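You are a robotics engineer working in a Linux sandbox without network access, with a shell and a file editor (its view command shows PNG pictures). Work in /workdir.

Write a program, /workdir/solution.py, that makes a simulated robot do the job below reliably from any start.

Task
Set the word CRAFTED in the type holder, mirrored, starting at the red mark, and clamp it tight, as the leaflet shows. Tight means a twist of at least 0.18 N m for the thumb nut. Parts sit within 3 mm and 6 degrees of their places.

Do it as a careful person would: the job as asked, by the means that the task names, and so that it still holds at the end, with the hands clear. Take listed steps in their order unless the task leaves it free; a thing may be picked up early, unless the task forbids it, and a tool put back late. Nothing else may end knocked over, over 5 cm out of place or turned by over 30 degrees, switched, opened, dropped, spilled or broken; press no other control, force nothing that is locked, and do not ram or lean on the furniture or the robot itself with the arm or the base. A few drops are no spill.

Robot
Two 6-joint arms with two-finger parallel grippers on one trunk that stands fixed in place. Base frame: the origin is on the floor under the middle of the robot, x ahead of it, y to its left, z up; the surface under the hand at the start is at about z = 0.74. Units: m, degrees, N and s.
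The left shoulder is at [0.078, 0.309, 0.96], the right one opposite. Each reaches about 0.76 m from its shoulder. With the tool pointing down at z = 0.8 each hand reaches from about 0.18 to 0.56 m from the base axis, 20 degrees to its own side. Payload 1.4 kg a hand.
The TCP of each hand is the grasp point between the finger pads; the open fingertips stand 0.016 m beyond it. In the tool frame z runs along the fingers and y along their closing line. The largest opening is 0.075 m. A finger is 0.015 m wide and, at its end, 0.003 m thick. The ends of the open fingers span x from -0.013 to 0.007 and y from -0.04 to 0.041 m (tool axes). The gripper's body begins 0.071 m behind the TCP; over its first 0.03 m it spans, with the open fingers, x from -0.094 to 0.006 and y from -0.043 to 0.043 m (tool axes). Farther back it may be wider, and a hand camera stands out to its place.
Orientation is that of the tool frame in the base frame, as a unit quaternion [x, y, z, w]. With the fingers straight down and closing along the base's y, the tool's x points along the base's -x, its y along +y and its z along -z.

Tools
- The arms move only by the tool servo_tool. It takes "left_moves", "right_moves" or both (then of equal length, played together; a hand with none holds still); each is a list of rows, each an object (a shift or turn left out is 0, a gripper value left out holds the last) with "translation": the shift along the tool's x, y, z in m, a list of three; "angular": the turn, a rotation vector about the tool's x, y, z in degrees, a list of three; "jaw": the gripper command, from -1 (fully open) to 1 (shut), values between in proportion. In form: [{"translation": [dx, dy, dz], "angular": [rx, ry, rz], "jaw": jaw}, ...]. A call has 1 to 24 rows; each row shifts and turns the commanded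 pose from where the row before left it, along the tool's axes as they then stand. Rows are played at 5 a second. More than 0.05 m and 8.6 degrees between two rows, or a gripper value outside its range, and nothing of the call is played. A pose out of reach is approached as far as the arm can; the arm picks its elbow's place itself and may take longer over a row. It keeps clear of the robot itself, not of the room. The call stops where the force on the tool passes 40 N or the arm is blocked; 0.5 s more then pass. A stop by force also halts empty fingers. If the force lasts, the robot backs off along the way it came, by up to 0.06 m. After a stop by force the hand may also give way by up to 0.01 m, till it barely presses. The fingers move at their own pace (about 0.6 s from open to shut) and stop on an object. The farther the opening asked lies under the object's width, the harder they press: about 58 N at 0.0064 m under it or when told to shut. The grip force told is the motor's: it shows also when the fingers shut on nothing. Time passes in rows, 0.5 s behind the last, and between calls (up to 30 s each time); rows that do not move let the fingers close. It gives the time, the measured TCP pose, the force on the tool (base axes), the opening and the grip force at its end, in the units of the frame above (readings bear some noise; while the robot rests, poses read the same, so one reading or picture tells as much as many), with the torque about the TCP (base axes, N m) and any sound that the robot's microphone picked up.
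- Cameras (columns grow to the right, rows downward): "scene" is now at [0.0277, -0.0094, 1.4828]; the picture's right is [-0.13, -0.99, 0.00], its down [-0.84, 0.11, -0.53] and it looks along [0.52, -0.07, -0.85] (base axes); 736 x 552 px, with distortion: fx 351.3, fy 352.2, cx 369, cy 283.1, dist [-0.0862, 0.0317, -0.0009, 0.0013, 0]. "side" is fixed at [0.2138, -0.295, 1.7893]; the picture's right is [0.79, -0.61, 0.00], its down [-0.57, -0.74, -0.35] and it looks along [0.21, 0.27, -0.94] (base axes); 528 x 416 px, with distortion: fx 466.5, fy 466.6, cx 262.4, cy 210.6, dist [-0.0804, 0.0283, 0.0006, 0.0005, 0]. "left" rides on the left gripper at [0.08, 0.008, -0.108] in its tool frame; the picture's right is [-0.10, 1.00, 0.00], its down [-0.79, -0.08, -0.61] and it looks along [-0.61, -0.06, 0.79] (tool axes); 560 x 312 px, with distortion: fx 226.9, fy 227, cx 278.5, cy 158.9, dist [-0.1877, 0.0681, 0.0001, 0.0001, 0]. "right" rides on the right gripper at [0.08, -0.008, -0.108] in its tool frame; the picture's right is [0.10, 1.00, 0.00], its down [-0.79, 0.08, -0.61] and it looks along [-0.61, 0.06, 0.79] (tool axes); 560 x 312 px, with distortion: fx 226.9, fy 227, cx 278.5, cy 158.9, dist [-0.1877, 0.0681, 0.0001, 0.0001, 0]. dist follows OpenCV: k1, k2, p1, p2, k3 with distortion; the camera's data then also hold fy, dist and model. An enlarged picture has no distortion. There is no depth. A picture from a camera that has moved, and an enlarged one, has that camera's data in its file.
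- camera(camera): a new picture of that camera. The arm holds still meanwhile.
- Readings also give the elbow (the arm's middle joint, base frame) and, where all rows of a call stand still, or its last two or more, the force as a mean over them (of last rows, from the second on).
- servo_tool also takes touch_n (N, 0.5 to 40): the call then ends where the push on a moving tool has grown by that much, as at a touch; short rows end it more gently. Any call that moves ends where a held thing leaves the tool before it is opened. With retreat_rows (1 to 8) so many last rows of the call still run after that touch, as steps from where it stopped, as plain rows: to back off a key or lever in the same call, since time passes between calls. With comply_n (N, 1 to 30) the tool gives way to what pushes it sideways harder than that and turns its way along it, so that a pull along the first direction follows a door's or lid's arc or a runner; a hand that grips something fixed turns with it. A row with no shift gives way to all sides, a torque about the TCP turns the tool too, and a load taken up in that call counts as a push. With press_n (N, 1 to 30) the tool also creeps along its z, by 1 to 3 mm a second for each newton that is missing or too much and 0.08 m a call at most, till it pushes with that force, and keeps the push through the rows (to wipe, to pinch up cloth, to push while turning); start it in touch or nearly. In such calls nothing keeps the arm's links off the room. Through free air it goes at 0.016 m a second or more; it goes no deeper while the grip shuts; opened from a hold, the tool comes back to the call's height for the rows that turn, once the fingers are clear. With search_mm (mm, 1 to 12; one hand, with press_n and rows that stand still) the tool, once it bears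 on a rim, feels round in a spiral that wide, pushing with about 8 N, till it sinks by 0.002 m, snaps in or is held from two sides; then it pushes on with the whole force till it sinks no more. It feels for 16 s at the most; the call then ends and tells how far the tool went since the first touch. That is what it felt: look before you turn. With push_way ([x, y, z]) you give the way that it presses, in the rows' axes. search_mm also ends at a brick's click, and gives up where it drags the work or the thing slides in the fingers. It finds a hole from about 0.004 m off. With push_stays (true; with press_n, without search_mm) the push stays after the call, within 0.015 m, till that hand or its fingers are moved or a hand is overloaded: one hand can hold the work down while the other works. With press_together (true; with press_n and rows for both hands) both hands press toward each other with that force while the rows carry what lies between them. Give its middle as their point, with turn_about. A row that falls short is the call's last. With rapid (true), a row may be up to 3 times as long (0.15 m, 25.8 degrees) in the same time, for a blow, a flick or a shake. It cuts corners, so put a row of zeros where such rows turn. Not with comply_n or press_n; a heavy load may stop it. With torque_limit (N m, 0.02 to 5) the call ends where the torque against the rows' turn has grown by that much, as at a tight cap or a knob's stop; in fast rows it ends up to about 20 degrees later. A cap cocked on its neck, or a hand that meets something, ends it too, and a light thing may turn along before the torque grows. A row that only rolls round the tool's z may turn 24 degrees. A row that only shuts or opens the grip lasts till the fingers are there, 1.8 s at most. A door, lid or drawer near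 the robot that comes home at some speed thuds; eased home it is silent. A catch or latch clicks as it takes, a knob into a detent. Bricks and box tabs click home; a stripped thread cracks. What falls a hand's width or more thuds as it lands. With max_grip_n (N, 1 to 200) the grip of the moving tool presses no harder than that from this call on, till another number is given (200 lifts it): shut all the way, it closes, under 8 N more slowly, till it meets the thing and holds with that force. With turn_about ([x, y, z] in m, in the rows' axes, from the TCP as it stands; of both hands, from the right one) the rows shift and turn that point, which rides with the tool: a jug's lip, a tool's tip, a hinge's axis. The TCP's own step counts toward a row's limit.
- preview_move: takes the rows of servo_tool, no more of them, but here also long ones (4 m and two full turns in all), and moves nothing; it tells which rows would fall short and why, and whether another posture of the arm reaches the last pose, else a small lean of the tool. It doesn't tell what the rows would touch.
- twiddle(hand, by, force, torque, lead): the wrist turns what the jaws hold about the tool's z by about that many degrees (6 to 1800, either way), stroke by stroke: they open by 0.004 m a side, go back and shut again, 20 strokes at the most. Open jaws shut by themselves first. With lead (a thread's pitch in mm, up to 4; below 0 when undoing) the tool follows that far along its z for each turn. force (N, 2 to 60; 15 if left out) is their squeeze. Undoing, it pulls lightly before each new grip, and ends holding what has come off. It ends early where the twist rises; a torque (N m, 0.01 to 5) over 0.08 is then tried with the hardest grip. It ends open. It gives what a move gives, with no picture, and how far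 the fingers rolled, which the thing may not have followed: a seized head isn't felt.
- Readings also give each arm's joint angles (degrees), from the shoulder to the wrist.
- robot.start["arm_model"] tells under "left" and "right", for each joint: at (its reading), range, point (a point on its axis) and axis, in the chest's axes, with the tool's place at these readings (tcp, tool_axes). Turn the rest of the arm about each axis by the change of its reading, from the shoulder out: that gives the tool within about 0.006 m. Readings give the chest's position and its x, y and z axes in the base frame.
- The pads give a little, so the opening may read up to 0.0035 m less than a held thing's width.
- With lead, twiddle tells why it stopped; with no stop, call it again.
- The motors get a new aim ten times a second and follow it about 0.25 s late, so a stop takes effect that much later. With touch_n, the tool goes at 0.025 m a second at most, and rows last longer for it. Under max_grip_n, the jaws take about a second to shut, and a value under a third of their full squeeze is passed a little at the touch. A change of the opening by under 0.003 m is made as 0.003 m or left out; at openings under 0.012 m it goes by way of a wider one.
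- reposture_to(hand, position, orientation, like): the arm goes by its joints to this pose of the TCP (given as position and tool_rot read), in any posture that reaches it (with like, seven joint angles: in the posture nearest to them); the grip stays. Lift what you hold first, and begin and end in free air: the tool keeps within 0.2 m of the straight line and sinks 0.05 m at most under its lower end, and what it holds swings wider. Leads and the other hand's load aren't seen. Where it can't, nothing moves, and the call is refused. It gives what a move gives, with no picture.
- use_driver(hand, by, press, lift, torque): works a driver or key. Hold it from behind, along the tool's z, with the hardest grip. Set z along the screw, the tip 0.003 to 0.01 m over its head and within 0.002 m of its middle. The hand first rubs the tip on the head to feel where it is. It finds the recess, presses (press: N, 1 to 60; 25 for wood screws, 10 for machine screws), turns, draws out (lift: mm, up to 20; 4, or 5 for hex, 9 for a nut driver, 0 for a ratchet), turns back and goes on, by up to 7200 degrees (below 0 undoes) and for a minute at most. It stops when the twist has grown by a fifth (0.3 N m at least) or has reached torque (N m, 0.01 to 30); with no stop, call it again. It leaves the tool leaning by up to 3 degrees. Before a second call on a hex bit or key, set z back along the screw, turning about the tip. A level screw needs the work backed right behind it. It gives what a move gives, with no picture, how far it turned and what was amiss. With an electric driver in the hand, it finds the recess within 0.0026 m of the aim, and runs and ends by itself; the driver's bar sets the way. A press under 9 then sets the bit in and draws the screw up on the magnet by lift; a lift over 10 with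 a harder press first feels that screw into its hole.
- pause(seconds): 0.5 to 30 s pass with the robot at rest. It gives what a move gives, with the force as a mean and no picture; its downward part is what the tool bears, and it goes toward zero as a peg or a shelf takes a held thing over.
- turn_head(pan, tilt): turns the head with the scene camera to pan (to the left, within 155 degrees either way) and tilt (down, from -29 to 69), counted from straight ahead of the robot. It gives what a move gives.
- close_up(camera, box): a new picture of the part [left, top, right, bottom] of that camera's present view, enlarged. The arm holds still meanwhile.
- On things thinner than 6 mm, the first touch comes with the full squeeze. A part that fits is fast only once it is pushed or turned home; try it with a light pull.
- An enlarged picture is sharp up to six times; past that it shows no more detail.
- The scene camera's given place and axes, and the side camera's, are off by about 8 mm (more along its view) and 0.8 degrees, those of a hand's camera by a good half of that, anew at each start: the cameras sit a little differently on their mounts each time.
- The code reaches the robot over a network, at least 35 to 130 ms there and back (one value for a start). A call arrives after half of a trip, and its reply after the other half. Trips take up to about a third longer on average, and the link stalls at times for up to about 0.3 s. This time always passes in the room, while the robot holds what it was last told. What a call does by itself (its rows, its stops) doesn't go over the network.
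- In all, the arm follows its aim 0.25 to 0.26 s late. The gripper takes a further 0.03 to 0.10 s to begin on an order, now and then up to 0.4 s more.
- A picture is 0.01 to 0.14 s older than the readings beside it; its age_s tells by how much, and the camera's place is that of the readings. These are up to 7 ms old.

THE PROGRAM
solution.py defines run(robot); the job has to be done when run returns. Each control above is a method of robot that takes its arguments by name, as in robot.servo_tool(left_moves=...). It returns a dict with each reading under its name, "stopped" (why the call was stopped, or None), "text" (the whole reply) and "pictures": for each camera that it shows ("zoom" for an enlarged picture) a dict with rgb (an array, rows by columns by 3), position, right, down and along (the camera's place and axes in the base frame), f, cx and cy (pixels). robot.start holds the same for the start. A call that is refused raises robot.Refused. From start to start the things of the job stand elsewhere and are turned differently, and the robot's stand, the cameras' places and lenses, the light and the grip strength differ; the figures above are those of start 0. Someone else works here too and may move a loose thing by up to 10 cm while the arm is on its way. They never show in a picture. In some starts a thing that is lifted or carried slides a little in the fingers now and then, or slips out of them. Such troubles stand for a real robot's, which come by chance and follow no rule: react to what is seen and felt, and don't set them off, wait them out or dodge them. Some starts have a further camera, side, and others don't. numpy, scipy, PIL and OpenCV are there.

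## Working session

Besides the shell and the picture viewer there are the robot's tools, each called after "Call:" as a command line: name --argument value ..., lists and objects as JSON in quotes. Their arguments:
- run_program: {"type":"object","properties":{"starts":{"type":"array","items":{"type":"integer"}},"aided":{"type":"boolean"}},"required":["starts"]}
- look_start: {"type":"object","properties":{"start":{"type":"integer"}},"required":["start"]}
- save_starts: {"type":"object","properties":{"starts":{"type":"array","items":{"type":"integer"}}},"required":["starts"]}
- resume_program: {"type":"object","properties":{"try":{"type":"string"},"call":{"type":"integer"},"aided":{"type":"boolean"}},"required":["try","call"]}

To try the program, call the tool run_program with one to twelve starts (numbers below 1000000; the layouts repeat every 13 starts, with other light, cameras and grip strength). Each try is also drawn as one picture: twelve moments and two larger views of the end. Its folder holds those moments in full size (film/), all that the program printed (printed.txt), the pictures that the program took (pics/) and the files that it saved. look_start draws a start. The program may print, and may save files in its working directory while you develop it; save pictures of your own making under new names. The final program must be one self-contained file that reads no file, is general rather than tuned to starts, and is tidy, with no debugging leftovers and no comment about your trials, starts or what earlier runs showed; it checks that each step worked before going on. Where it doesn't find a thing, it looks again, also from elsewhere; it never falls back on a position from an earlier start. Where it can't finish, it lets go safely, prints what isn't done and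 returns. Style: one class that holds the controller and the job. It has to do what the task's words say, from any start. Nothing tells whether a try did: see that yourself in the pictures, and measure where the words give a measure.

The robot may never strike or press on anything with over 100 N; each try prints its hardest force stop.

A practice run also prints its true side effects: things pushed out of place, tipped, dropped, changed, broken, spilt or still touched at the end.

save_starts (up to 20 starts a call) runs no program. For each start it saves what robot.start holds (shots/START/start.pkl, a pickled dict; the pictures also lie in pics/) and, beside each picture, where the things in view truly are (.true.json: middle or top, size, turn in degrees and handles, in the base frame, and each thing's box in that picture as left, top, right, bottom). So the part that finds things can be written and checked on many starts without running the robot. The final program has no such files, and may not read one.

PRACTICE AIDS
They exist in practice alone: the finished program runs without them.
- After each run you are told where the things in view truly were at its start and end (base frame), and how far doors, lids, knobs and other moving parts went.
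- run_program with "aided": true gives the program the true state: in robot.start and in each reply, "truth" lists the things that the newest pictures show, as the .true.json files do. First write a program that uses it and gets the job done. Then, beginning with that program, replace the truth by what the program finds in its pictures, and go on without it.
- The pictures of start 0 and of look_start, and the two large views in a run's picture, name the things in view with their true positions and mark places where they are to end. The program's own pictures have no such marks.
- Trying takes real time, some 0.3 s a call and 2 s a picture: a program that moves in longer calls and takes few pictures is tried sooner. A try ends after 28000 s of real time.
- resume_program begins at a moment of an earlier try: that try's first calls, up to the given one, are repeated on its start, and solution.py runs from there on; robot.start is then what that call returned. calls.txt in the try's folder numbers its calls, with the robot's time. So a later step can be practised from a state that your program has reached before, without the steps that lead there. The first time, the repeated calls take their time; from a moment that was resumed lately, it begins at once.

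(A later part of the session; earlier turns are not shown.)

```bash
cd /workdir && sed -n 1790,2070p final.py
```

```text
    # ------------------------------------------------------------ setting things in the holder

    def offset(self, arm, place):
        """The held thing's pose as seen from its place in the holder."""
        return inv(self.holder.T @ place) @ self.tool(arm) @ arm.hold

    def sight_place(self, arm):
        """Measure the holder and the held thing in one picture."""
        view = self.glance(arm, (self.tool(arm) @ arm.hold)[:3, 3], 1.3 if arm.held.name == "plate" else 2.0)
        if not self.look_at_held(arm, view):
            setback(f"the {arm.held.name} isn't in the fingers as it should be")
        if not self.look(arm, self.holder, 0.008, view):
            setback("the holder isn't where it was")

    def line_up(self, arm, place, height, tolerance):
        """Hold the thing at a height over its place in the holder, within a tolerance along and across the slot."""
        marks = HOLES * (arm.held.name == "plate")
        for attempt in range(8):
            if not self.feasible(arm, shifted(self.holder.T @ place, 0.003 * UP) @ inv(arm.hold)):
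                setback(f"the {arm.held.name} can't be set the way it is held")
            self.settle(arm, self.joints_for(arm, shifted(self.holder.T @ place, height * UP) @ inv(arm.hold)), min(tolerance), 0.002)
            self.sight_place(arm)
            offset = self.offset(arm, place)
            if np.all(np.abs(apply(offset, marks) - marks)[:, :2] < np.multiply(tolerance, 1 + 0.12 * attempt)) and lean_of(offset) < 3 + attempt / 2:
                return
        setback(f"the {arm.held.name} doesn't line up")

    def slide(self, arm, by):
        """Lead the held piece along the slot towards the red mark."""
        self.relax(arm)
        tool = self.tool(arm)
        start = self.joints_for(arm, tool) - arm.read
        steps = between(np.zeros(3), self.holder.T[:3, 0] * by - 0.001 * UP, int(by / 0.002) + 1)
        self.move(arm, [self.joints_for(arm, shifted(tool, step)) - start for step in steps])

    def set_piece(self, arm, place):
        """Lower the held piece into the slot beside the last one and slide it up to that.

        The spacer has little room: it keeps away from the last letter, and if it lands on the slot's end it is slid off that.
        """
        name = arm.held.name
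        push = packed(name)[0, 3] - place[0, 3] + 0.008
        for _ in range(4):
            if name == SPACER:
                self.line_up(arm, place, 0.033, (0.0015, 0.0015))
            self.line_up(arm, place, 0.015, (0.0018 if name == SPACER else 0.003, 0.0009))
            left = self.lower(arm, self.offset(arm, place)[2, 3])
            if name == SPACER and left > 0.004:
                self.slide(arm, push)
                left = self.lower(arm, self.offset(arm, place)[2, 3])
            if left < 0.004:
                self.slide(arm, push)
                return self.let_go(arm)
            self.relax(arm)
        setback(f"the {name} doesn't go into the slot")

    def wriggle(self, arm, tool, width):
        """Zigzag by width (mm) round a pose of the tool, by the swing and the wrist, while the shoulder leans lightly on what bears the hand."""
        q = self.joints_for(arm, tool)
        degrees_per_mm = MM / np.linalg.norm(jacobian(arm.base, q)[:3], axis=0)
        corners = [(0, 0)] + [(across, width * (-1) ** k) for k, across in enumerate(np.linspace(width, -width, 13))] + [(0, 0)]
        path = [[across, 10, 0, out, 0, 0] for (_, start), (across, end) in zip(corners, corners[1:]) for out in between(start, end, 4)]
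        self.move(arm, list(q + degrees_per_mm * path))

    def set_plate(self, arm, place):
        """Work the held plate over the row and the studs, and let it go once the studs are in both holes."""
        def higher_hole():
            self.sight_place(arm)
            return apply(self.offset(arm, place), HOLES)[:, 2].max()

        self.line_up(arm, place, 0.0165, (0.002, 0.002))
        for aside, width in ((0, 4.7), (0, 8.5), (-1.2, 4.7), (1.2, 4.7), (-1, 8.5), (1, 8.5)):
            aim = place @ pose([aside * MM, 0, 0])
            self.line_up(arm, aim, 0.0115, (0.001, 0.001))
            self.wriggle(arm, shifted(self.holder.T @ aim, 0.008 * UP) @ inv(arm.hold), width)
            height = higher_hole()
            if 0.004 < height < 0.0073:
                self.lower(arm, 0.0)
                height = higher_hole()
            if height < 0.0058:
                return self.let_go(arm)
            self.relax(arm)
        setback("the plate doesn't go over the studs")

    def set_nut(self, arm, place):
        """Put the held nut on its stud. Where it lands on the stud's top, that known height corrects its seen distance."""
        for _ in range(8):
            self.line_up(arm, place, 0.0075, (0.0008, 0.0008))
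            self.lower(arm, self.offset(arm, place)[2, 3] - 0.002)
            self.sight_place(arm)
            seen = self.offset(arm, place)[:3, 3]
            ray = self.offset(arm, place)[:3, :3] @ (inv(arm.hold) @ arm.eye)[:3, 3]
            height = seen[2] - ray[2] * (seen[:2] @ ray[:2]) / (ray[:2] @ ray[:2])
            if height < -0.003:
                arm.hold, arm.refuge = arm.hold @ NUT_OVER, arm.refuge @ NUT_OVER
                setback("the nut slides over the thread, so it is upside down")
            if height < 0.0016 and np.linalg.norm(seen[:2]) < 0.0025:
                return self.let_go(arm)
            step = ray / ray[2] * np.clip((STUD_TOP - THREAD_START) * MM - seen[2], -0.002, 0.002)
            arm.hold = arm.hold @ pose(step @ self.offset(arm, place)[:3, :3])
            self.relax(arm)
        setback("the nut doesn't go on its stud")

    def entry(self, name):
        """Where in the holder a piece is lowered: some way from the last one."""
        edge = apply(inv(self.holder.T), self.row[-1].T[:3, 3])[0] / MM - WIDTHS[self.row[-1].name] / 2 if self.row else SLOT_END
        return pose(np.array([edge - (2.5 if name == SPACER else 6) - WIDTHS[name] / 2, 0, SLOT_FLOOR]) * MM)

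    def advance(self, item, place, finish):
        """Make one move with a thing: to its place in the holder, where finish sets it, or else to a free spot. False if there is none."""
        goal, top = self.holder.T @ place, apply(item.T, item.form.corners)[:, 2].max()
        for item.floor in FLOORS[FLOORS < top - 0.002]:
            if move := self.plan_plate(item, goal) if item is self.plate else self.plan(item, goal, finish is not None):
                break
        else:
            move = self.plan_plate_detour(item) if item is self.plate else None
        if move is None:
            item.sure = False
            return False
        arm = move.arm
        self.take(arm, item, move.grip)
        arm.refuge = self.refuge(arm, item)
        if move.rest is not None:
            self.set_down(arm, move.rest)
            self.detours += 1
            return True
        self.hover(arm, self.joints_for(arm, self.holder.T @ place @ inv(arm.hold)))
        if item.name != "plate":
            self.look_at_held(arm, self.glance(arm, self.tool(arm)[:3, 3], 3.5))
        self.sight_place(arm)
        finish(arm, place)
        return True

    # ------------------------------------------------------------ tightening

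    def sweep(self, plan, start, end, sink=0.0):
        """Joints that turn the fingers round the nut from one heading to another, sinking meanwhile."""
        steps = between(np.array([start, 0]), np.array([end, sink]), int(abs(end - start) / 7.6) + 1)
        return [self.joints_for(plan.arm, shifted(self.stroke_pose(plan.nut, yaw, plan.tilt), -depth * UP)) for yaw, depth in steps]

    def sight_nut(self, plan, reach):
        """Measure the holder and the nut on its stud; gives the nut's height in the holder (mm)."""
        view = self.glance(plan.arm, plan.nut.T[:3, 3], 2.0)
        if not (self.look(plan.arm, self.holder, reach, view) and self.look(plan.arm, plan.nut, 0.003, view)):
            setback("the nut isn't on its stud")
        return (inv(self.holder.T) @ plan.nut.T)[2, 3] / MM

    def wind_back(self, plan):
        """Bring the open fingers round the nut to the beginning of a stroke; gives the nut's height."""
        arm = plan.arm
        self.move(arm, self.sweep(plan, heading(-self.tool(arm)[:3, 0]), plan.first))
        height = self.sight_nut(plan, 0.005)
        for _ in range(3):
            start, = self.sweep(plan, plan.first, plan.first)
            if np.linalg.norm(gap(fk(arm.base, start), fk(arm.base, arm.read))[:3]) < 0.003:
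                break
            self.settle(arm, start)
            height = self.sight_nut(plan, 0.005)
        return height

    def grip_nut(self, arm, force):
        self.set_jaw(arm, 0, max_grip_n=force)
        if not 0.021 < arm.opening < 0.029:
            setback("the grip on the nut is wrong")

    def run_down(self, plan):
        """Spin the nut down in quick strokes under a light grip, until it is near the plate or sinks no more."""
        heights, stroke = [self.wind_back(plan)], (plan.first - plan.last) / 360
        while heights[-1] > NUT_DOWN and (len(heights) < 6 or heights[-6] - heights[-1] > 2 * stroke):
            self.grip_nut(plan.arm, 25)
            self.move(plan.arm, self.sweep(plan, plan.first, plan.last, 0.002))
            self.set_jaw(plan.arm, NUT_ROOM)
            heights.append(self.wind_back(plan))

    def feel_stroke(self, plan, stride):
        """One stroke under the full grip, in steps that get small as it resists. Gives the greatest twist beyond the joints' friction."""
        arm, yaw, twists = plan.arm, plan.first - 12, [0.0]
        self.move(arm, self.sweep(plan, plan.first, yaw))
        friction = np.clip(self.reply[arm.name + "_torque"][2], 0.06, 0.2)
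        self.grip_nut(arm, 200)
        while yaw > plan.last and twists[-1] < TWIST and sum(twist > 0.1 for twist in twists) < 16:
            step = stride if twists[-1] < 0.08 else 3
            self.move(arm, self.sweep(plan, yaw, yaw - step))
            yaw -= step
            twists.append(self.reply[arm.name + "_torque"][2] - friction)
        self.relax(arm)
        self.set_jaw(arm, NUT_ROOM)
        return max(twists)

    def screw_down(self, side):
        """Turn a nut down its stud until it is tight on the plate."""
        plan = self.plan_strokes(self.nuts[side]) or setback("no hand can turn the nut")
        arm = plan.arm
        self.hover(arm, self.sweep(plan, plan.first, plan.first)[0], jaw=jaw_for(NUT_ROOM))
        self.sight_nut(plan, 0.018)
        self.turning = plan.nut
        self.settle(arm, self.sweep(plan, plan.first, plan.first)[0])
        self.run_down(plan)
        for _ in range(int(1800 / (plan.first - plan.last))):
            twist = self.feel_stroke(plan, 3 if side in self.tight else 7)
            height = self.wind_back(plan)
            if twist > 0.8 * TWIST:
                if height > NUT_DOWN + 0.7:
                    setback("the nut binds before it is down")
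                return self.tight.append(side)
        setback("the nut doesn't get tight")

    # ------------------------------------------------------------ the order of the work

    def missing(self):
        """The steps that aren't done yet, in their order."""
        steps = [f"set the {name}" for name in ROW[len(self.row):]] + ["put the plate on"] * (not self.plate_on)
        return steps + ["put a nut on"] * (2 - len(self.nuts)) + ["tighten a nut"] * (len(TIGHTENING) - len(self.tight))

    def next_step(self):
        """Make the next move of the job. What lies on the holder and doesn't belong there yet is cleared away first."""
        if len(self.nuts) == 2:
            self.screw_down(TIGHTENING[len(self.tight)])
            return
        self.tight = []
        if len(self.row) < len(ROW):
            place, finish = self.entry(ROW[len(self.row)]), self.set_piece
            item = self.find(ROW[len(self.row)], self.holder.T)
        elif not self.plate_on:
            place, finish = pose([-0.4 * MM, 0, (PLATE_SEAT + 6) * MM]), self.set_plate
            item = self.plate or self.look_around() or self.plate or setback("the plate is not to be seen")
        else:
            place, finish = pose([(-1 if 1 in self.nuts else 1) * STUD_AT * MM, 0, THREAD_START * MM]), self.set_nut
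            item = self.find_nut(self.holder.T @ place)
        strays = [other for other in self.loose if other is not item and other.name != "unknown" and other.support > 0.5 and self.on_holder(other, 0)]
        if not any(self.advance(other, place, None) for other in strays) and not self.advance(item, place, finish):
            setback(f"no hand can get at the {item.name}")

    def free_hands(self):
        """Put down what a hand still holds, and open fingers that are shut on something."""
        for arm in self.arms:
            if arm.held and arm.opening > 0.006 and arm.refuge is not None:
                rest, arm.refuge = arm.refuge, None
                self.relax(arm)
                self.set_down(arm, rest)
            elif arm.held or self.reply[arm.name + "_gripper_force"] > 5:
                self.let_go(arm)

    def work(self):
        """Go on step by step until a look at the table shows the job done, or too many steps in a row have brought nothing."""
        fewest, relapses = len(self.missing()), 0
        while self.stalls < PATIENCE:
            detours = self.detours
            try:
                self.free_hands()
                self.survey()
                if not self.missing():
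                    return
                if len(self.missing()) < fewest:
                    fewest, self.stalls, self.detours, detours = len(self.missing()), 0, 0, 0
                elif len(self.missing()) > fewest and relapses < 3:
                    fewest, relapses = len(self.missing()), relapses + 1
                for arm in self.arms:
                    self.calibrate(arm)
                self.next_step()
            except (InterruptedError, self.robot.Refused) as trouble:
                print(f"Looking again, as {trouble}.")
            self.stalls += self.detours == detours or self.detours > 4
        self.give_up()

    def give_up(self):
        """Leave the hands empty and clear, and tell what isn't done."""
        for _ in range(4):
            with suppress(InterruptedError, self.robot.Refused):
                self.free_hands()
                for arm in self.arms:
                    self.park(arm)
        print("Not done:", ", ".join(self.missing()) or "the last look at the work")


def run(robot):
    Typesetter(robot).work()
```

Call:
run_program --starts '[130,131,132,133,134,135,136,137,138,139,140,141]'

```text
start 130: the program ran to its end; ended at 1904 s after 971 calls; force stops 0; side effects: none; picture: runs/071_start130/film.png
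truly, at the start (base frame, m): type holder middle [0.501, -0.076, 0.758], turned -95.0 degrees; brass letter c middle [0.577, 0.231, 0.761], turned -21.0 degrees; brass letter r middle [0.648, 0.182, 0.755], turned -161.0 degrees; brass letter a middle [0.408, 0.007, 0.755], turned 15.0 degrees; brass letter f middle [0.655, 0.124, 0.755], turned 46.0 degrees; brass letter t middle [0.56, 0.11, 0.761], turned 84.0 degrees; brass letter e middle [0.415, 0.222, 0.755], turned -82.0 degrees; brass letter d middle [0.593, 0.165, 0.761], turned -85.0 degrees; blank spacer middle [0.657, -0.394, 0.752], turned -180.0 degrees; clamp plate middle [0.575, -0.335, 0.756], turned -90.0 degrees; thumb nut middle [0.505, -0.33, 0.751], turned 90.0 degrees; thumb nut middle [0.384, -0.284, 0.745], turned -113.0 degrees; yellow duster middle [0.541, 0.434, 0.75], its own corners [[0.682, 0.357, 0.741], [0.617, 0.542, 0.741], [0.438, 0.536, 0.743], [0.431, 0.359, 0.741]], 58% lying open; clamp plate board middle [0.54, -0.335, 0.747], turned -90.0 degrees; brass letter p middle [0.487, 0.165, 0.761], turned 88.0 degrees; brass letter g middle [0.54, 0.165, 0.761], turned -95.0 degrees
truly, at the end (base frame, m): type holder middle [0.5, -0.076, 0.758], turned -96.0 degrees; brass letter c middle [0.496, -0.127, 0.765], turned -96.0 degrees; brass letter r middle [0.498, -0.112, 0.765], turned -96.0 degrees; brass letter a middle [0.5, -0.096, 0.765], turned -96.0 degrees; brass letter f middle [0.501, -0.081, 0.765], turned -96.0 degrees; brass letter t middle [0.502, -0.068, 0.765], turned -96.0 degrees; brass letter e middle [0.504, -0.055, 0.765], turned -96.0 degrees; brass letter d middle [0.505, -0.041, 0.765], turned -96.0 degrees; blank spacer middle [0.506, -0.025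, 0.763], turned -95.0 degrees; clamp plate middle [0.501, -0.077, 0.764], turned 84.0 degrees; thumb nut middle [0.511, 0.02, 0.771], turned 25.0 degrees; thumb nut middle [0.492, -0.173, 0.771], turned 145.0 degrees; yellow duster middle [0.541, 0.434, 0.75], its own corners [[0.682, 0.357, 0.741], [0.617, 0.542, 0.741], [0.438, 0.536, 0.743], [0.431, 0.359, 0.741]], 58% lying open; clamp plate board middle [0.541, -0.335, 0.747], turned -90.0 degrees; brass letter p middle [0.487, 0.165, 0.761], turned 88.0 degrees

start 131: the program ran to its end; ended at 2702 s after 1217 calls; force stops 1, the hardest at 40 N; side effects: none; picture: runs/071_start131/film.png
truly, at the start (base frame, m): type holder middle [0.515, -0.08, 0.758], turned -90.0 degrees; brass letter c middle [0.551, 0.249, 0.761], turned -28.0 degrees; brass letter r middle [0.746, 0.23, 0.755], turned 95.0 degrees; brass letter a middle [0.39, 0.151, 0.755], turned 16.0 degrees; brass letter f middle [0.588, 0.027, 0.755], turned -92.0 degrees; brass letter t middle [0.506, 0.11, 0.761], turned 32.0 degrees; brass letter e middle [0.472, 0.274, 0.761], turned -179.0 degrees; brass letter d middle [0.676, 0.186, 0.755], turned -99.0 degrees; blank spacer middle [0.393, -0.243, 0.752], turned 161.0 degrees; clamp plate middle [0.574, -0.335, 0.756], turned -90.0 degrees; thumb nut middle [0.504, -0.33, 0.751], turned 90.0 degrees; thumb nut middle [0.286, -0.336, 0.745], turned -81.0 degrees; brass letter p middle [0.483, 0.186, 0.761], turned 92.0 degrees; brass letter g middle [0.535, 0.189, 0.761], turned -91.0 degrees; letter board middle [0.535, 0.189, 0.743], turned -87.0 degrees; clamp plate board middle [0.539, -0.335, 0.747], turned -90.0 degrees
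truly, at the end (base frame, m): type holder middle [0.515, -0.08, 0.758], turned -90.0 degrees; brass letter c middle [0.516, -0.131, 0.765], turned -90.0 degrees; brass letter r middle [0.516, -0.116, 0.765], turned -90.0 degrees; brass letter a middle [0.516, -0.1, 0.765], turned -90.0 degrees; brass letter f middle [0.516, -0.085, 0.765], turned -90.0 degrees; brass letter t middle [0.516, -0.072, 0.765], turned -90.0 degrees; brass letter e middle [0.516, -0.059, 0.765], turned -90.0 degrees; brass letter d middle [0.516, -0.044, 0.765], turned -90.0 degrees; blank spacer middle [0.516, -0.03, 0.762], turned -90.0 degrees; clamp plate middle [0.516, -0.08, 0.764], turned 90.0 degrees; thumb nut middle [0.516, -0.177, 0.771], turned -15.0 degrees; thumb nut middle [0.516, 0.017, 0.771], turned 35.0 degrees; yellow duster middle [0.541, 0.434, 0.75], its own corners [[0.682, 0.357, 0.741], [0.617, 0.542, 0.741], [0.438, 0.536, 0.743], [0.431, 0.359, 0.741]], 58% lying open; clamp plate board middle [0.538, -0.334, 0.747], turned -90.0 degrees; brass letter p middle [0.483, 0.186, 0.761], turned 92.0 degrees; brass letter g middle [0.536, 0.189, 0.761], turned -91.0 degrees
Looking again, as the left arm stopped in row 7 (left hand): the force on the tool passed its limit at 40 N (the readings are from after the stop); the commanded pose is now the measured one.
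Looking again, as something stops the hand above the brass.

start 132: the program ran to its end; ended at 2073 s after 929 calls; force stops 0; side effects: none; picture: runs/071_start132/film.png
truly, at the start (base frame, m): type holder middle [0.503, 0.021, 0.758], turned -91.0 degrees; brass letter c middle [0.52, 0.339, 0.761], turned -93.0 degrees; brass letter r middle [0.691, 0.289, 0.755], turned -115.0 degrees; brass letter a middle [0.404, 0.225, 0.748], turned -109.0 degrees; brass letter f middle [0.563, 0.14, 0.755], turned 61.0 degrees; brass letter t middle [0.498, 0.18, 0.761], turned -8.0 degrees; brass letter e middle [0.485, 0.327, 0.761], turned 22.0 degrees; brass letter d middle [0.573, 0.21, 0.761], turned 171.0 degrees; blank spacer middle [0.566, -0.086, 0.752], turned -63.0 degrees; clamp plate middle [0.575, -0.235, 0.756], turned -90.0 degrees; thumb nut middle [0.505, -0.23, 0.751], turned 90.0 degrees; thumb nut middle [0.43, -0.024, 0.745], turned 42.0 degrees; brass letter p middle [0.459, 0.285, 0.761], turned 81.0 degrees; brass letter g middle [0.512, 0.278, 0.761], turned -102.0 degrees; letter board middle [0.512, 0.278, 0.743], turned -97.0 degrees; clamp plate board middle [0.54, -0.235, 0.747], turned -90.0 degrees
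truly, at the end (base frame, m): type holder middle [0.503, 0.021, 0.758], turned -91.0 degrees; brass letter c middle [0.503, -0.03, 0.765], turned -91.0 degrees; brass letter r middle [0.503, -0.015, 0.765], turned -91.0 degrees; brass letter a middle [0.504, 0.001, 0.765], turned -91.0 degrees; brass letter f middle [0.504, 0.016, 0.765], turned -91.0 degrees; brass letter t middle [0.504, 0.029, 0.765], turned -91.0 degrees; brass letter e middle [0.504, 0.042, 0.765], turned -91.0 degrees; brass letter d middle [0.505, 0.057, 0.765], turned -91.0 degrees; blank spacer middle [0.505, 0.071, 0.762], turned -90.0 degrees; clamp plate middle [0.504, 0.021, 0.764], turned -91.0 degrees; thumb nut middle [0.506, 0.118, 0.771], turned 41.0 degrees; thumb nut middle [0.503, -0.076, 0.771], turned -60.0 degrees; brass letter p middle [0.459, 0.285, 0.761], turned 81.0 degrees; yellow duster middle [0.541, 0.534, 0.75], its own corners [[0.682, 0.457, 0.741], [0.617, 0.642, 0.741], [0.438, 0.636, 0.743], [0.431, 0.459, 0.741]], 58% lying open; brass letter g middle [0.512, 0.278, 0.761], turned -102.0 degrees; letter board middle [0.512, 0.278, 0.743], turned -97.0 degrees

start 133: the program ran to its end; ended at 1929 s after 977 calls; force stops 0; side effects: none; picture: runs/071_start133/film.png
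truly, at the start (base frame, m): type holder middle [0.524, -0.179, 0.758], turned -91.0 degrees; brass letter c middle [0.523, 0.205, 0.749], turned 2.0 degrees; brass letter r middle [0.738, 0.117, 0.755], turned 106.0 degrees; brass letter a middle [0.413, -0.091, 0.755], turned 79.0 degrees; brass letter f middle [0.562, 0.016, 0.761], turned -119.0 degrees; brass letter t middle [0.534, -0.028, 0.761], turned -14.0 degrees; brass letter e middle [0.485, 0.095, 0.761], turned -120.0 degrees; brass letter d middle [0.587, 0.056, 0.761], turned 4.0 degrees; blank spacer middle [0.399, -0.138, 0.752], turned 95.0 degrees; clamp plate middle [0.575, -0.436, 0.756], turned -89.0 degrees; thumb nut middle [0.505, -0.432, 0.751], turned 91.0 degrees; thumb nut middle [0.416, -0.527, 0.745], turned 121.0 degrees; yellow duster middle [0.541, 0.334, 0.75], its own corners [[0.682, 0.257, 0.741], [0.617, 0.442, 0.741], [0.438, 0.436, 0.743], [0.431, 0.259, 0.741]], 58% lying open; clamp plate board middle [0.54, -0.437, 0.747], turned -89.0 degrees; brass letter p middle [0.487, 0.065, 0.761], turned 89.0 degrees
truly, at the end (base frame, m): type holder middle [0.524, -0.179, 0.758], turned -91.0 degrees; brass letter c middle [0.523, -0.23, 0.765], turned -91.0 degrees; brass letter r middle [0.524, -0.215, 0.765], turned -91.0 degrees; brass letter a middle [0.524, -0.199, 0.765], turned -91.0 degrees; brass letter f middle [0.524, -0.184, 0.765], turned -91.0 degrees; brass letter t middle [0.525, -0.171, 0.765], turned -91.0 degrees; brass letter e middle [0.525, -0.158, 0.765], turned -91.0 degrees; brass letter d middle [0.525, -0.143, 0.765], turned -91.0 degrees; blank spacer middle [0.526, -0.129, 0.762], turned 89.0 degrees; clamp plate middle [0.524, -0.179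, 0.764], turned 88.0 degrees; thumb nut middle [0.522, -0.276, 0.771], turned -15.0 degrees; thumb nut middle [0.527, -0.082, 0.771], turned 19.0 degrees; clamp plate board middle [0.54, -0.437, 0.747], turned -89.0 degrees; yellow duster middle [0.541, 0.334, 0.75], its own corners [[0.682, 0.257, 0.741], [0.617, 0.442, 0.741], [0.438, 0.436, 0.743], [0.431, 0.259, 0.741]], 58% lying open
Looking again, as the D isn't where it was.

start 134: the program ran to its end; ended at 1970 s after 1057 calls; force stops 0; side effects: none; picture: runs/071_start134/film.png
truly, at the start (base frame, m): type holder middle [0.491, -0.081, 0.758], turned -81.0 degrees; brass letter c middle [0.542, 0.257, 0.761], turned 5.0 degrees; brass letter r middle [0.611, 0.257, 0.761], turned 131.0 degrees; brass letter a middle [0.412, 0.043, 0.755], turned 125.0 degrees; brass letter f middle [0.603, -0.04, 0.755], turned -104.0 degrees; brass letter t middle [0.531, 0.102, 0.761], turned 159.0 degrees; brass letter e middle [0.419, 0.133, 0.755], turned -124.0 degrees; brass letter d middle [0.653, 0.156, 0.748], turned 146.0 degrees; blank spacer middle [0.707, -0.307, 0.752], turned 170.0 degrees; clamp plate middle [0.575, -0.365, 0.756], turned -99.0 degrees; thumb nut middle [0.507, -0.349, 0.751], turned 81.0 degrees; thumb nut middle [0.414, -0.254, 0.745], turned 33.0 degrees; brass letter p middle [0.499, 0.157, 0.761], turned 92.0 degrees; brass letter g middle [0.552, 0.16, 0.761], turned -91.0 degrees; letter board middle [0.552, 0.16, 0.743], turned -87.0 degrees; clamp plate board middle [0.541, -0.36, 0.747], turned -99.0 degrees
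truly, at the end (base frame, m): type holder middle [0.491, -0.081, 0.758], turned -81.0 degrees; brass letter c middle [0.5, -0.131, 0.765], turned -81.0 degrees; brass letter r middle [0.497, -0.116, 0.765], turned -81.0 degrees; brass letter a middle [0.495, -0.1, 0.765], turned -81.0 degrees; brass letter f middle [0.492, -0.086, 0.765], turned -81.0 degrees; brass letter t middle [0.49, -0.073, 0.765], turned -81.0 degrees; brass letter e middle [0.488, -0.06, 0.765], turned -81.0 degrees; brass letter d middle [0.486, -0.044, 0.765], turned -81.0 degrees; blank spacer middle [0.483, -0.03, 0.763], turned -81.0 degrees; clamp plate middle [0.491, -0.081, 0.764], turned 99.0 degrees; thumb nut middle [0.476, 0.015, 0.771], turned -26.0 degrees; thumb nut middle [0.507, -0.176, 0.771], turned -57.0 degrees; yellow duster middle [0.541, 0.434, 0.75], its own corners [[0.682, 0.357, 0.741], [0.617, 0.542, 0.741], [0.438, 0.536, 0.743], [0.431, 0.359, 0.741]], 58% lying open; clamp plate board middle [0.54, -0.36, 0.747], turned -99.0 degrees

start 135: the program ran to its end; ended at 2122 s after 1070 calls; force stops 0; side effects: none; picture: runs/071_start135/film.png
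truly, at the start (base frame, m): type holder middle [0.512, -0.127, 0.758], turned -93.0 degrees; brass letter c middle [0.569, 0.169, 0.761], turned 167.0 degrees; brass letter r middle [0.648, 0.185, 0.755], turned 142.0 degrees; brass letter a middle [0.421, -0.073, 0.755], turned -94.0 degrees; brass letter f middle [0.598, 0.062, 0.761], turned -22.0 degrees; brass letter t middle [0.541, 0.028, 0.761], turned -80.0 degrees; brass letter e middle [0.437, 0.169, 0.746], turned -5.0 degrees; brass letter d middle [0.65, 0.005, 0.755], turned 57.0 degrees; blank spacer middle [0.712, -0.459, 0.752], turned 90.0 degrees; clamp plate middle [0.572, -0.387, 0.756], turned -89.0 degrees; thumb nut middle [0.502, -0.383, 0.751], turned 91.0 degrees; thumb nut middle [0.439, -0.204, 0.745], turned 155.0 degrees; yellow duster middle [0.541, 0.384, 0.75], its own corners [[0.682, 0.307, 0.741], [0.617, 0.492, 0.741], [0.438, 0.486, 0.743], [0.431, 0.309, 0.741]], 58% lying open; clamp plate board middle [0.537, -0.387, 0.747], turned -89.0 degrees; brass letter p middle [0.479, 0.116, 0.761], turned 87.0 degrees; brass letter g middle [0.532, 0.115, 0.761], turned -96.0 degrees
truly, at the end (base frame, m): type holder middle [0.513, -0.128, 0.758], turned -93.0 degrees; brass letter c middle [0.511, -0.178, 0.765], turned -93.0 degrees; brass letter r middle [0.512, -0.163, 0.765], turned -93.0 degrees; brass letter a middle [0.513, -0.147, 0.765], turned -93.0 degrees; brass letter f middle [0.513, -0.133, 0.765], turned -93.0 degrees; brass letter t middle [0.514, -0.12, 0.765], turned -93.0 degrees; brass letter e middle [0.515, -0.106, 0.765], turned -93.0 degrees; brass letter d middle [0.515, -0.092, 0.765], turned -93.0 degrees; blank spacer middle [0.516, -0.078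, 0.762], turned 87.0 degrees; clamp plate middle [0.514, -0.127, 0.764], turned 87.0 degrees; thumb nut middle [0.519, -0.031, 0.771], turned -9.0 degrees; thumb nut middle [0.509, -0.225, 0.771], turned 53.0 degrees; clamp plate board middle [0.539, -0.387, 0.747], turned -89.0 degrees; yellow duster middle [0.541, 0.384, 0.75], its own corners [[0.682, 0.307, 0.741], [0.617, 0.492, 0.741], [0.438, 0.486, 0.743], [0.431, 0.309, 0.741]], 58% lying open
Looking again, as the left arm stopped in row 13 (left hand): the held thing left the tool; the commanded pose is now the measured one.
Looking again, as the grip on the T is wrong.
Looking again, as something stops the hand above the spacer.

start 136: the program ran to its end; ended at 2895 s after 1252 calls; force stops 0; side effects: none; picture: runs/071_start136/film.png
truly, at the start (base frame, m): type holder middle [0.519, -0.082, 0.758], turned -92.0 degrees; brass letter c middle [0.563, 0.3, 0.761], turned 112.0 degrees; brass letter r middle [0.661, 0.253, 0.755], turned -94.0 degrees; brass letter a middle [0.474, 0.161, 0.761], turned 75.0 degrees; brass letter f middle [0.66, 0.039, 0.755], turned -86.0 degrees; brass letter t middle [0.514, 0.072, 0.747], turned -155.0 degrees; brass letter e middle [0.475, 0.239, 0.761], turned -8.0 degrees; brass letter d middle [0.727, 0.156, 0.755], turned 89.0 degrees; blank spacer middle [0.647, -0.258, 0.752], turned -128.0 degrees; clamp plate middle [0.575, -0.335, 0.756], turned -90.0 degrees; thumb nut middle [0.505, -0.33, 0.751], turned 90.0 degrees; thumb nut middle [0.448, -0.133, 0.745], turned 18.0 degrees; yellow duster middle [0.541, 0.434, 0.75], its own corners [[0.682, 0.357, 0.741], [0.617, 0.542, 0.741], [0.438, 0.536, 0.743], [0.431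, 0.359, 0.741]], 58% lying open; clamp plate board middle [0.54, -0.335, 0.747], turned -90.0 degrees; brass letter p middle [0.493, 0.195, 0.761], turned 93.0 degrees; brass letter g middle [0.546, 0.199, 0.761], turned -90.0 degrees
truly, at the end (base frame, m): type holder middle [0.519, -0.082, 0.758], turned -92.0 degrees; brass letter c middle [0.518, -0.133, 0.765], turned -92.0 degrees; brass letter r middle [0.519, -0.117, 0.765], turned -92.0 degrees; brass letter a middle [0.519, -0.101, 0.765], turned -92.0 degrees; brass letter f middle [0.52, -0.087, 0.765], turned -92.0 degrees; brass letter t middle [0.521, -0.074, 0.765], turned -92.0 degrees; brass letter e middle [0.521, -0.06, 0.765], turned -92.0 degrees; brass letter d middle [0.522, -0.046, 0.765], turned -92.0 degrees; blank spacer middle [0.522, -0.032, 0.762], turned -92.0 degrees; clamp plate middle [0.52, -0.083, 0.764], turned 88.0 degrees; thumb nut middle [0.524, 0.015, 0.771], turned 22.0 degrees; thumb nut middle [0.516, -0.179, 0.771], turned -85.0 degrees; yellow duster middle [0.541, 0.434, 0.75], its own corners [[0.682, 0.357, 0.741], [0.617, 0.542, 0.741], [0.438, 0.536, 0.743], [0.431, 0.359, 0.741]], 58% lying open; clamp plate board middle [0.542, -0.335, 0.747], turned -90.0 degrees; brass letter p middle [0.494, 0.195, 0.761], turned 93.0 degrees
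Looking again, as the left arm doesn't reach that far.
Looking again, as something stops the hand above the D.
Looking again, as the left arm doesn't reach that far.
Looking again, as the left arm doesn't reach that far.
Looking again, as the grip on the spacer is wrong.
Looking again, as the nut isn't where it was.
Looking again, as the nut isn't where it was.
Looking again, as the nut isn't where it was.
Looking again, as the nut isn't where it was.
Looking again, as something stops the hand above the nut.
Looking again, as the nut isn't where it was.
Looking again, as something stops the hand above the nut.
Looking again, as the nut isn't where it was.
Looking again, as something stops the hand above the nut.

start 137: the program ran to its end; ended at 2148 s after 1022 calls; force stops 0; side effects: none; picture: runs/071_start137/film.png
truly, at the start (base frame, m): type holder middle [0.515, -0.08, 0.758], turned -90.0 degrees; brass letter c middle [0.528, 0.25, 0.761], turned -97.0 degrees; brass letter r middle [0.655, 0.205, 0.755], turned -101.0 degrees; brass letter a middle [0.437, 0.16, 0.761], turned -122.0 degrees; brass letter f middle [0.651, 0.059, 0.755], turned 175.0 degrees; brass letter t middle [0.514, 0.057, 0.749], turned -174.0 degrees; brass letter e middle [0.476, 0.261, 0.761], turned -106.0 degrees; brass letter d middle [0.719, 0.174, 0.755], turned 164.0 degrees; blank spacer middle [0.668, -0.253, 0.752], turned -176.0 degrees; clamp plate middle [0.572, -0.346, 0.756], turned -92.0 degrees; thumb nut middle [0.502, -0.339, 0.751], turned 88.0 degrees; thumb nut middle [0.412, -0.198, 0.745], turned -27.0 degrees; yellow duster middle [0.541, 0.434, 0.75], its own corners [[0.682, 0.357, 0.741], [0.617, 0.542, 0.741],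 [0.438, 0.536, 0.743], [0.431, 0.359, 0.741]], 58% lying open; clamp plate board middle [0.537, -0.345, 0.747], turned -92.0 degrees; brass letter p middle [0.464, 0.2, 0.761], turned 77.0 degrees; brass letter g middle [0.516, 0.189, 0.761], turned -106.0 degrees
truly, at the end (base frame, m): type holder middle [0.515, -0.08, 0.758], turned -90.0 degrees; brass letter c middle [0.516, -0.131, 0.765], turned -90.0 degrees; brass letter r middle [0.516, -0.116, 0.765], turned -90.0 degrees; brass letter a middle [0.516, -0.1, 0.765], turned -90.0 degrees; brass letter f middle [0.516, -0.085, 0.765], turned -90.0 degrees; brass letter t middle [0.516, -0.072, 0.765], turned -90.0 degrees; brass letter e middle [0.516, -0.059, 0.765], turned -90.0 degrees; brass letter d middle [0.516, -0.044, 0.765], turned -90.0 degrees; blank spacer middle [0.516, -0.028, 0.763], turned -90.0 degrees; clamp plate middle [0.516, -0.08, 0.764], turned 90.0 degrees; thumb nut middle [0.516, 0.017, 0.771], turned 39.0 degrees; thumb nut middle [0.516, -0.177, 0.771], turned -130.0 degrees; yellow duster middle [0.541, 0.434, 0.75], its own corners [[0.682, 0.357, 0.741], [0.617, 0.542, 0.741], [0.438, 0.536, 0.743], [0.431, 0.359, 0.741]], 58% lying open; clamp plate board middle [0.54, -0.345, 0.747], turned -92.0 degrees; brass letter p middle [0.464, 0.2, 0.761], turned 77.0 degrees

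start 138: the program ran to its end; ended at 1889 s after 1033 calls; force stops 0; side effects: none; picture: runs/071_start138/film.png
truly, at the start (base frame, m): type holder middle [0.536, 0.023, 0.758], turned -94.0 degrees; brass letter c middle [0.521, 0.315, 0.761], turned -39.0 degrees; brass letter r middle [0.654, 0.285, 0.748], turned -173.0 degrees; brass letter a middle [0.422, 0.146, 0.755], turned 36.0 degrees; brass letter f middle [0.6, 0.166, 0.761], turned -113.0 degrees; brass letter t middle [0.54, 0.203, 0.761], turned 89.0 degrees; brass letter e middle [0.403, 0.274, 0.755], turned -11.0 degrees; brass letter d middle [0.603, 0.241, 0.761], turned -1.0 degrees; blank spacer middle [0.45, -0.101, 0.752], turned -166.0 degrees; clamp plate middle [0.574, -0.257, 0.756], turned -85.0 degrees; thumb nut middle [0.504, -0.258, 0.751], turned 95.0 degrees; thumb nut middle [0.365, -0.126, 0.745], turned -15.0 degrees; yellow duster middle [0.541, 0.534, 0.75], its own corners [[0.682, 0.457, 0.741], [0.617, 0.642, 0.741], [0.438, 0.636, 0.743], [0.431, 0.459, 0.741]], 58% lying open; brass letter p middle [0.487, 0.265, 0.761], turned 89.0 degrees; clamp plate board middle [0.539, -0.26, 0.747], turned -85.0 degrees; brass letter g middle [0.54, 0.265, 0.761], turned -94.0 degrees
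truly, at the end (base frame, m): type holder middle [0.536, 0.023, 0.758], turned -94.0 degrees; brass letter c middle [0.533, -0.028, 0.765], turned -94.0 degrees; brass letter r middle [0.534, -0.013, 0.765], turned -94.0 degrees; brass letter a middle [0.535, 0.003, 0.765], turned -94.0 degrees; brass letter f middle [0.536, 0.018, 0.765], turned -94.0 degrees; brass letter t middle [0.537, 0.031, 0.765], turned -94.0 degrees; brass letter e middle [0.538, 0.044, 0.765], turned -94.0 degrees; brass letter d middle [0.539, 0.058, 0.765], turned -94.0 degrees; blank spacer middle [0.54, 0.072, 0.763], turned 86.0 degrees; clamp plate middle [0.536, 0.022, 0.764], turned -94.0 degrees; thumb nut middle [0.543, 0.12, 0.771], turned 54.0 degrees; thumb nut middle [0.53, -0.074, 0.771], turned -120.0 degrees; brass letter p middle [0.487, 0.265, 0.761], turned 88.0 degrees; yellow duster middle [0.541, 0.534, 0.75], its own corners [[0.682, 0.457, 0.741], [0.617, 0.642, 0.741], [0.438, 0.636, 0.743], [0.431, 0.459, 0.741]], 58% lying open; brass letter g middle [0.54, 0.265, 0.761], turned -95.0 degrees; letter board middle [0.54, 0.265, 0.743], turned -90.0 degrees

start 139: the program ran to its end; ended at 2358 s after 1049 calls; force stops 0; side effects: none; picture: runs/071_start139/film.png
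truly, at the start (base frame, m): type holder middle [0.54, 0.021, 0.758], turned -95.0 degrees; brass letter c middle [0.56, 0.361, 0.761], turned -160.0 degrees; brass letter r middle [0.587, 0.305, 0.761], turned -1.0 degrees; brass letter a middle [0.433, 0.191, 0.749], turned 104.0 degrees; brass letter f middle [0.657, 0.091, 0.755], turned -5.0 degrees; brass letter t middle [0.558, 0.184, 0.761], turned -137.0 degrees; brass letter e middle [0.383, 0.306, 0.755], turned -84.0 degrees; brass letter d middle [0.597, 0.269, 0.761], turned -85.0 degrees; blank spacer middle [0.428, -0.262, 0.752], turned 44.0 degrees; clamp plate middle [0.577, -0.25, 0.756], turned -89.0 degrees; thumb nut middle [0.506, -0.246, 0.751], turned 91.0 degrees; thumb nut middle [0.337, -0.111, 0.745], turned -145.0 degrees; brass letter p middle [0.491, 0.269, 0.761], turned 89.0 degrees; clamp plate board middle [0.542, -0.25, 0.747], turned -89.0 degrees; brass letter g middle [0.544, 0.269, 0.761], turned -94.0 degrees; letter board middle [0.544, 0.269, 0.743], turned -90.0 degrees
truly, at the end (base frame, m): type holder middle [0.54, 0.021, 0.758], turned -95.0 degrees; brass letter c middle [0.536, -0.03, 0.765], turned -95.0 degrees; brass letter r middle [0.538, -0.015, 0.765], turned -95.0 degrees; brass letter a middle [0.539, 0.001, 0.765], turned -95.0 degrees; brass letter f middle [0.54, 0.016, 0.765], turned -95.0 degrees; brass letter t middle [0.541, 0.029, 0.765], turned -95.0 degrees; brass letter e middle [0.542, 0.043, 0.765], turned -95.0 degrees; brass letter d middle [0.543, 0.058, 0.765], turned -94.0 degrees; blank spacer middle [0.545, 0.073, 0.762], turned 86.0 degrees; clamp plate middle [0.54, 0.021, 0.764], turned -95.0 degrees; thumb nut middle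 [0.533, -0.076, 0.771], turned -10.0 degrees; thumb nut middle [0.548, 0.118, 0.771], turned 172.0 degrees; brass letter p middle [0.491, 0.269, 0.761], turned 89.0 degrees; yellow duster middle [0.541, 0.534, 0.75], its own corners [[0.682, 0.457, 0.741], [0.616, 0.642, 0.741], [0.437, 0.636, 0.743], [0.431, 0.46, 0.741]], 58% lying open; brass letter g middle [0.544, 0.269, 0.761], turned -94.0 degrees; letter board middle [0.544, 0.269, 0.743], turned -90.0 degrees
Looking again, as the C slipped out.
Looking again, as the grip on the nut is wrong.

start 140: the program ran to its end; ended at 2086 s after 975 calls; force stops 0; side effects: none; picture: runs/071_start140/film.png
truly, at the start (base frame, m): type holder middle [0.497, -0.175, 0.758], turned -90.0 degrees; brass letter c middle [0.559, 0.162, 0.761], turned 116.0 degrees; brass letter r middle [0.661, 0.156, 0.749], turned -80.0 degrees; brass letter a middle [0.432, 0.029, 0.755], turned 78.0 degrees; brass letter f middle [0.596, -0.149, 0.755], turned -6.0 degrees; brass letter t middle [0.556, -0.013, 0.761], turned -50.0 degrees; brass letter e middle [0.43, 0.157, 0.755], turned 171.0 degrees; brass letter d middle [0.67, 0.041, 0.755], turned 103.0 degrees; blank spacer middle [0.637, -0.295, 0.752], turned -154.0 degrees; clamp plate middle [0.575, -0.435, 0.756], turned -90.0 degrees; thumb nut middle [0.505, -0.43, 0.751], turned 90.0 degrees; thumb nut middle [0.403, -0.258, 0.745], turned -64.0 degrees; yellow duster middle [0.541, 0.334, 0.75], its own corners [[0.682, 0.257, 0.741], [0.617, 0.442, 0.741], [0.438, 0.436, 0.743], [0.431, 0.259, 0.741]], 58% lying open; clamp plate board middle [0.54, -0.435, 0.747], turned -90.0 degrees; brass letter p middle [0.487, 0.065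, 0.761], turned 89.0 degrees; brass letter g middle [0.54, 0.065, 0.761], turned -94.0 degrees
truly, at the end (base frame, m): type holder middle [0.497, -0.175, 0.758], turned -90.0 degrees; brass letter c middle [0.498, -0.226, 0.765], turned -90.0 degrees; brass letter r middle [0.498, -0.211, 0.765], turned -90.0 degrees; brass letter a middle [0.498, -0.195, 0.765], turned -90.0 degrees; brass letter f middle [0.498, -0.18, 0.765], turned -90.0 degrees; brass letter t middle [0.498, -0.167, 0.765], turned -90.0 degrees; brass letter e middle [0.498, -0.154, 0.765], turned -90.0 degrees; brass letter d middle [0.498, -0.139, 0.765], turned -90.0 degrees; blank spacer middle [0.498, -0.125, 0.762], turned -89.0 degrees; clamp plate middle [0.498, -0.175, 0.764], turned 90.0 degrees; thumb nut middle [0.499, -0.078, 0.771], turned -14.0 degrees; thumb nut middle [0.498, -0.272, 0.771], turned -164.0 degrees; clamp plate board middle [0.543, -0.435, 0.747], turned -90.0 degrees; yellow duster middle [0.541, 0.334, 0.75], its own corners [[0.682, 0.257, 0.741], [0.617, 0.442, 0.741], [0.438, 0.436, 0.743], [0.431, 0.259, 0.741]], 58% lying open

start 141: the program ran to its end; ended at 1846 s after 1019 calls; force stops 0; side effects: none; picture: runs/071_start141/film.png
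truly, at the start (base frame, m): type holder middle [0.48, -0.08, 0.758], turned -83.0 degrees; brass letter c middle [0.553, 0.305, 0.747], turned 80.0 degrees; brass letter r middle [0.557, 0.229, 0.761], turned 34.0 degrees; brass letter a middle [0.483, 0.109, 0.761], turned -159.0 degrees; brass letter f middle [0.562, -0.041, 0.755], turned 2.0 degrees; brass letter t middle [0.519, 0.112, 0.761], turned 87.0 degrees; brass letter e middle [0.47, 0.238, 0.761], turned -96.0 degrees; brass letter d middle [0.67, 0.194, 0.755], turned -157.0 degrees; blank spacer middle [0.56, 0.047, 0.752], turned 92.0 degrees; clamp plate middle [0.575, -0.335, 0.756], turned -90.0 degrees; thumb nut middle [0.505, -0.33, 0.751], turned 90.0 degrees; thumb nut middle [0.4, -0.211, 0.745], turned 131.0 degrees; yellow duster middle [0.541, 0.434, 0.75], its own corners [[0.682, 0.357, 0.741], [0.617, 0.542, 0.741], [0.438, 0.536, 0.743], [0.431, 0.359, 0.741]], 58% lying open; clamp plate board middle [0.54, -0.335, 0.747], turned -90.0 degrees; brass letter p middle [0.468, 0.176, 0.761], turned 87.0 degrees; brass letter g middle [0.521, 0.174, 0.761], turned -96.0 degrees
truly, at the end (base frame, m): type holder middle [0.48, -0.08, 0.758], turned -83.0 degrees; brass letter c middle [0.487, -0.13, 0.765], turned -83.0 degrees; brass letter r middle [0.486, -0.116, 0.765], turned -83.0 degrees; brass letter a middle [0.484, -0.1, 0.765], turned -83.0 degrees; brass letter f middle [0.482, -0.085, 0.765], turned -83.0 degrees; brass letter t middle [0.481, -0.072, 0.765], turned -83.0 degrees; brass letter e middle [0.479, -0.059, 0.765], turned -83.0 degrees; brass letter d middle [0.477, -0.044, 0.765], turned -83.0 degrees; blank spacer middle [0.475, -0.03, 0.762], turned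 98.0 degrees; clamp plate middle [0.481, -0.079, 0.764], turned 97.0 degrees; thumb nut middle [0.47, 0.016, 0.771], turned -15.0 degrees; thumb nut middle [0.493, -0.176, 0.771], turned 33.0 degrees; yellow duster middle [0.541, 0.434, 0.75], its own corners [[0.682, 0.357, 0.741], [0.617, 0.542, 0.741], [0.438, 0.536, 0.743], [0.431, 0.359, 0.741]], 58% lying open; clamp plate board middle [0.545, -0.337, 0.747], turned -90.0 degrees; brass letter p middle [0.468, 0.176, 0.761], turned 87.0 degrees
```

```bash
cd /workdir && cat tl.py && for s in 130 131 132 133 134 135 136 137 138 139 140 141; do ls runs/071_start$s/pics/*.png | tail -3 | tr '\n' ' '; echo; done; ls runs/071_start136 runs/071_start136/film
```

```text
import sys, glob, json, cv2, numpy as np
def timeline(run):
    calls=[l.split() for l in open(f'runs/{run}/calls.txt') if l.split()[-1]=='close_up']
    pics=sorted(glob.glob(f'runs/{run}/pics/*_zoom.png'), key=lambda f:int(f.split('/')[-1].split('_')[0]))
    assert len(calls)==len(pics),(len(calls),len(pics))
    return [(int(c[0]),float(c[1]),p,json.load(open(p[:-4]+'.json'))) for c,p in zip(calls,pics)]
if __name__=='__main__':
    run,a,b=sys.argv[1],int(sys.argv[2]),int(sys.argv[3]); cols=int(sys.argv[4]) if len(sys.argv)>4 else 4
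    w=1500//cols; h=w*312//560; ims=[]
    for n,t,p,j in timeline(run):
        if a<=n<=b:
            im=cv2.imread(p)
            if im.shape[1]==736: im=im[71:481]
            im=cv2.resize(im,(w,h),interpolation=cv2.INTER_AREA); cv2.putText(im,f'{n} t{t:.0f}',(3,14),0,0.5,(255,0,255),2); ims.append(im)
    while len(ims)%cols: ims.append(ims[0]*0)
    cv2.imwrite('m.png',np.vstack([np.hstack(ims[i:i+cols]) for i in range(0,len(ims),cols)])); print(len(ims))
runs/071_start130/pics/924_zoom.png runs/071_start130/pics/952_zoom.png runs/071_start130/pics/981_zoom.png 
runs/071_start131/pics/994_zoom.png runs/071_start131/pics/996_zoom.png runs/071_start131/pics/998_zoom.png 
runs/071_start132/pics/991_zoom.png runs/071_start132/pics/995_zoom.png runs/071_start132/pics/996_zoom.png 
runs/071_start133/pics/929_zoom.png runs/071_start133/pics/962_zoom.png runs/071_start133/pics/993_zoom.png 
runs/071_start134/pics/922_zoom.png runs/071_start134/pics/964_zoom.png runs/071_start134/pics/996_zoom.png 
runs/071_start135/pics/967_zoom.png runs/071_start135/pics/969_zoom.png runs/071_start135/pics/974_zoom.png 
runs/071_start136/pics/954_zoom.png runs/071_start136/pics/961_zoom.png runs/071_start136/pics/994_zoom.png 
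runs/071_start137/pics/959_zoom.png runs/071_start137/pics/961_zoom.png runs/071_start137/pics/990_zoom.png 
runs/071_start138/pics/932_zoom.png runs/071_start138/pics/965_zoom.png runs/071_start138/pics/994_zoom.png 
runs/071_start139/pics/937_zoom.png runs/071_start139/pics/965_zoom.png runs/071_start139/pics/992_zoom.png 
runs/071_start140/pics/927_zoom.png runs/071_start140/pics/958_zoom.png runs/071_start140/pics/997_zoom.png 
runs/071_start141/pics/914_zoom.png runs/071_start141/pics/949_zoom.png runs/071_start141/pics/982_zoom.png 
runs/071_start136:
calls.txt
film
film.png
pics
printed.txt
solution.py

runs/071_start136/film:
00_0s.png
01_73s.png
02_133s.png
03_267s.png
04_427s.png
05_750s.png
06_930s.png
07_1278s.png
08_1575s.png
09_2162s.png
10_2523s.png
11_2895s.png
```

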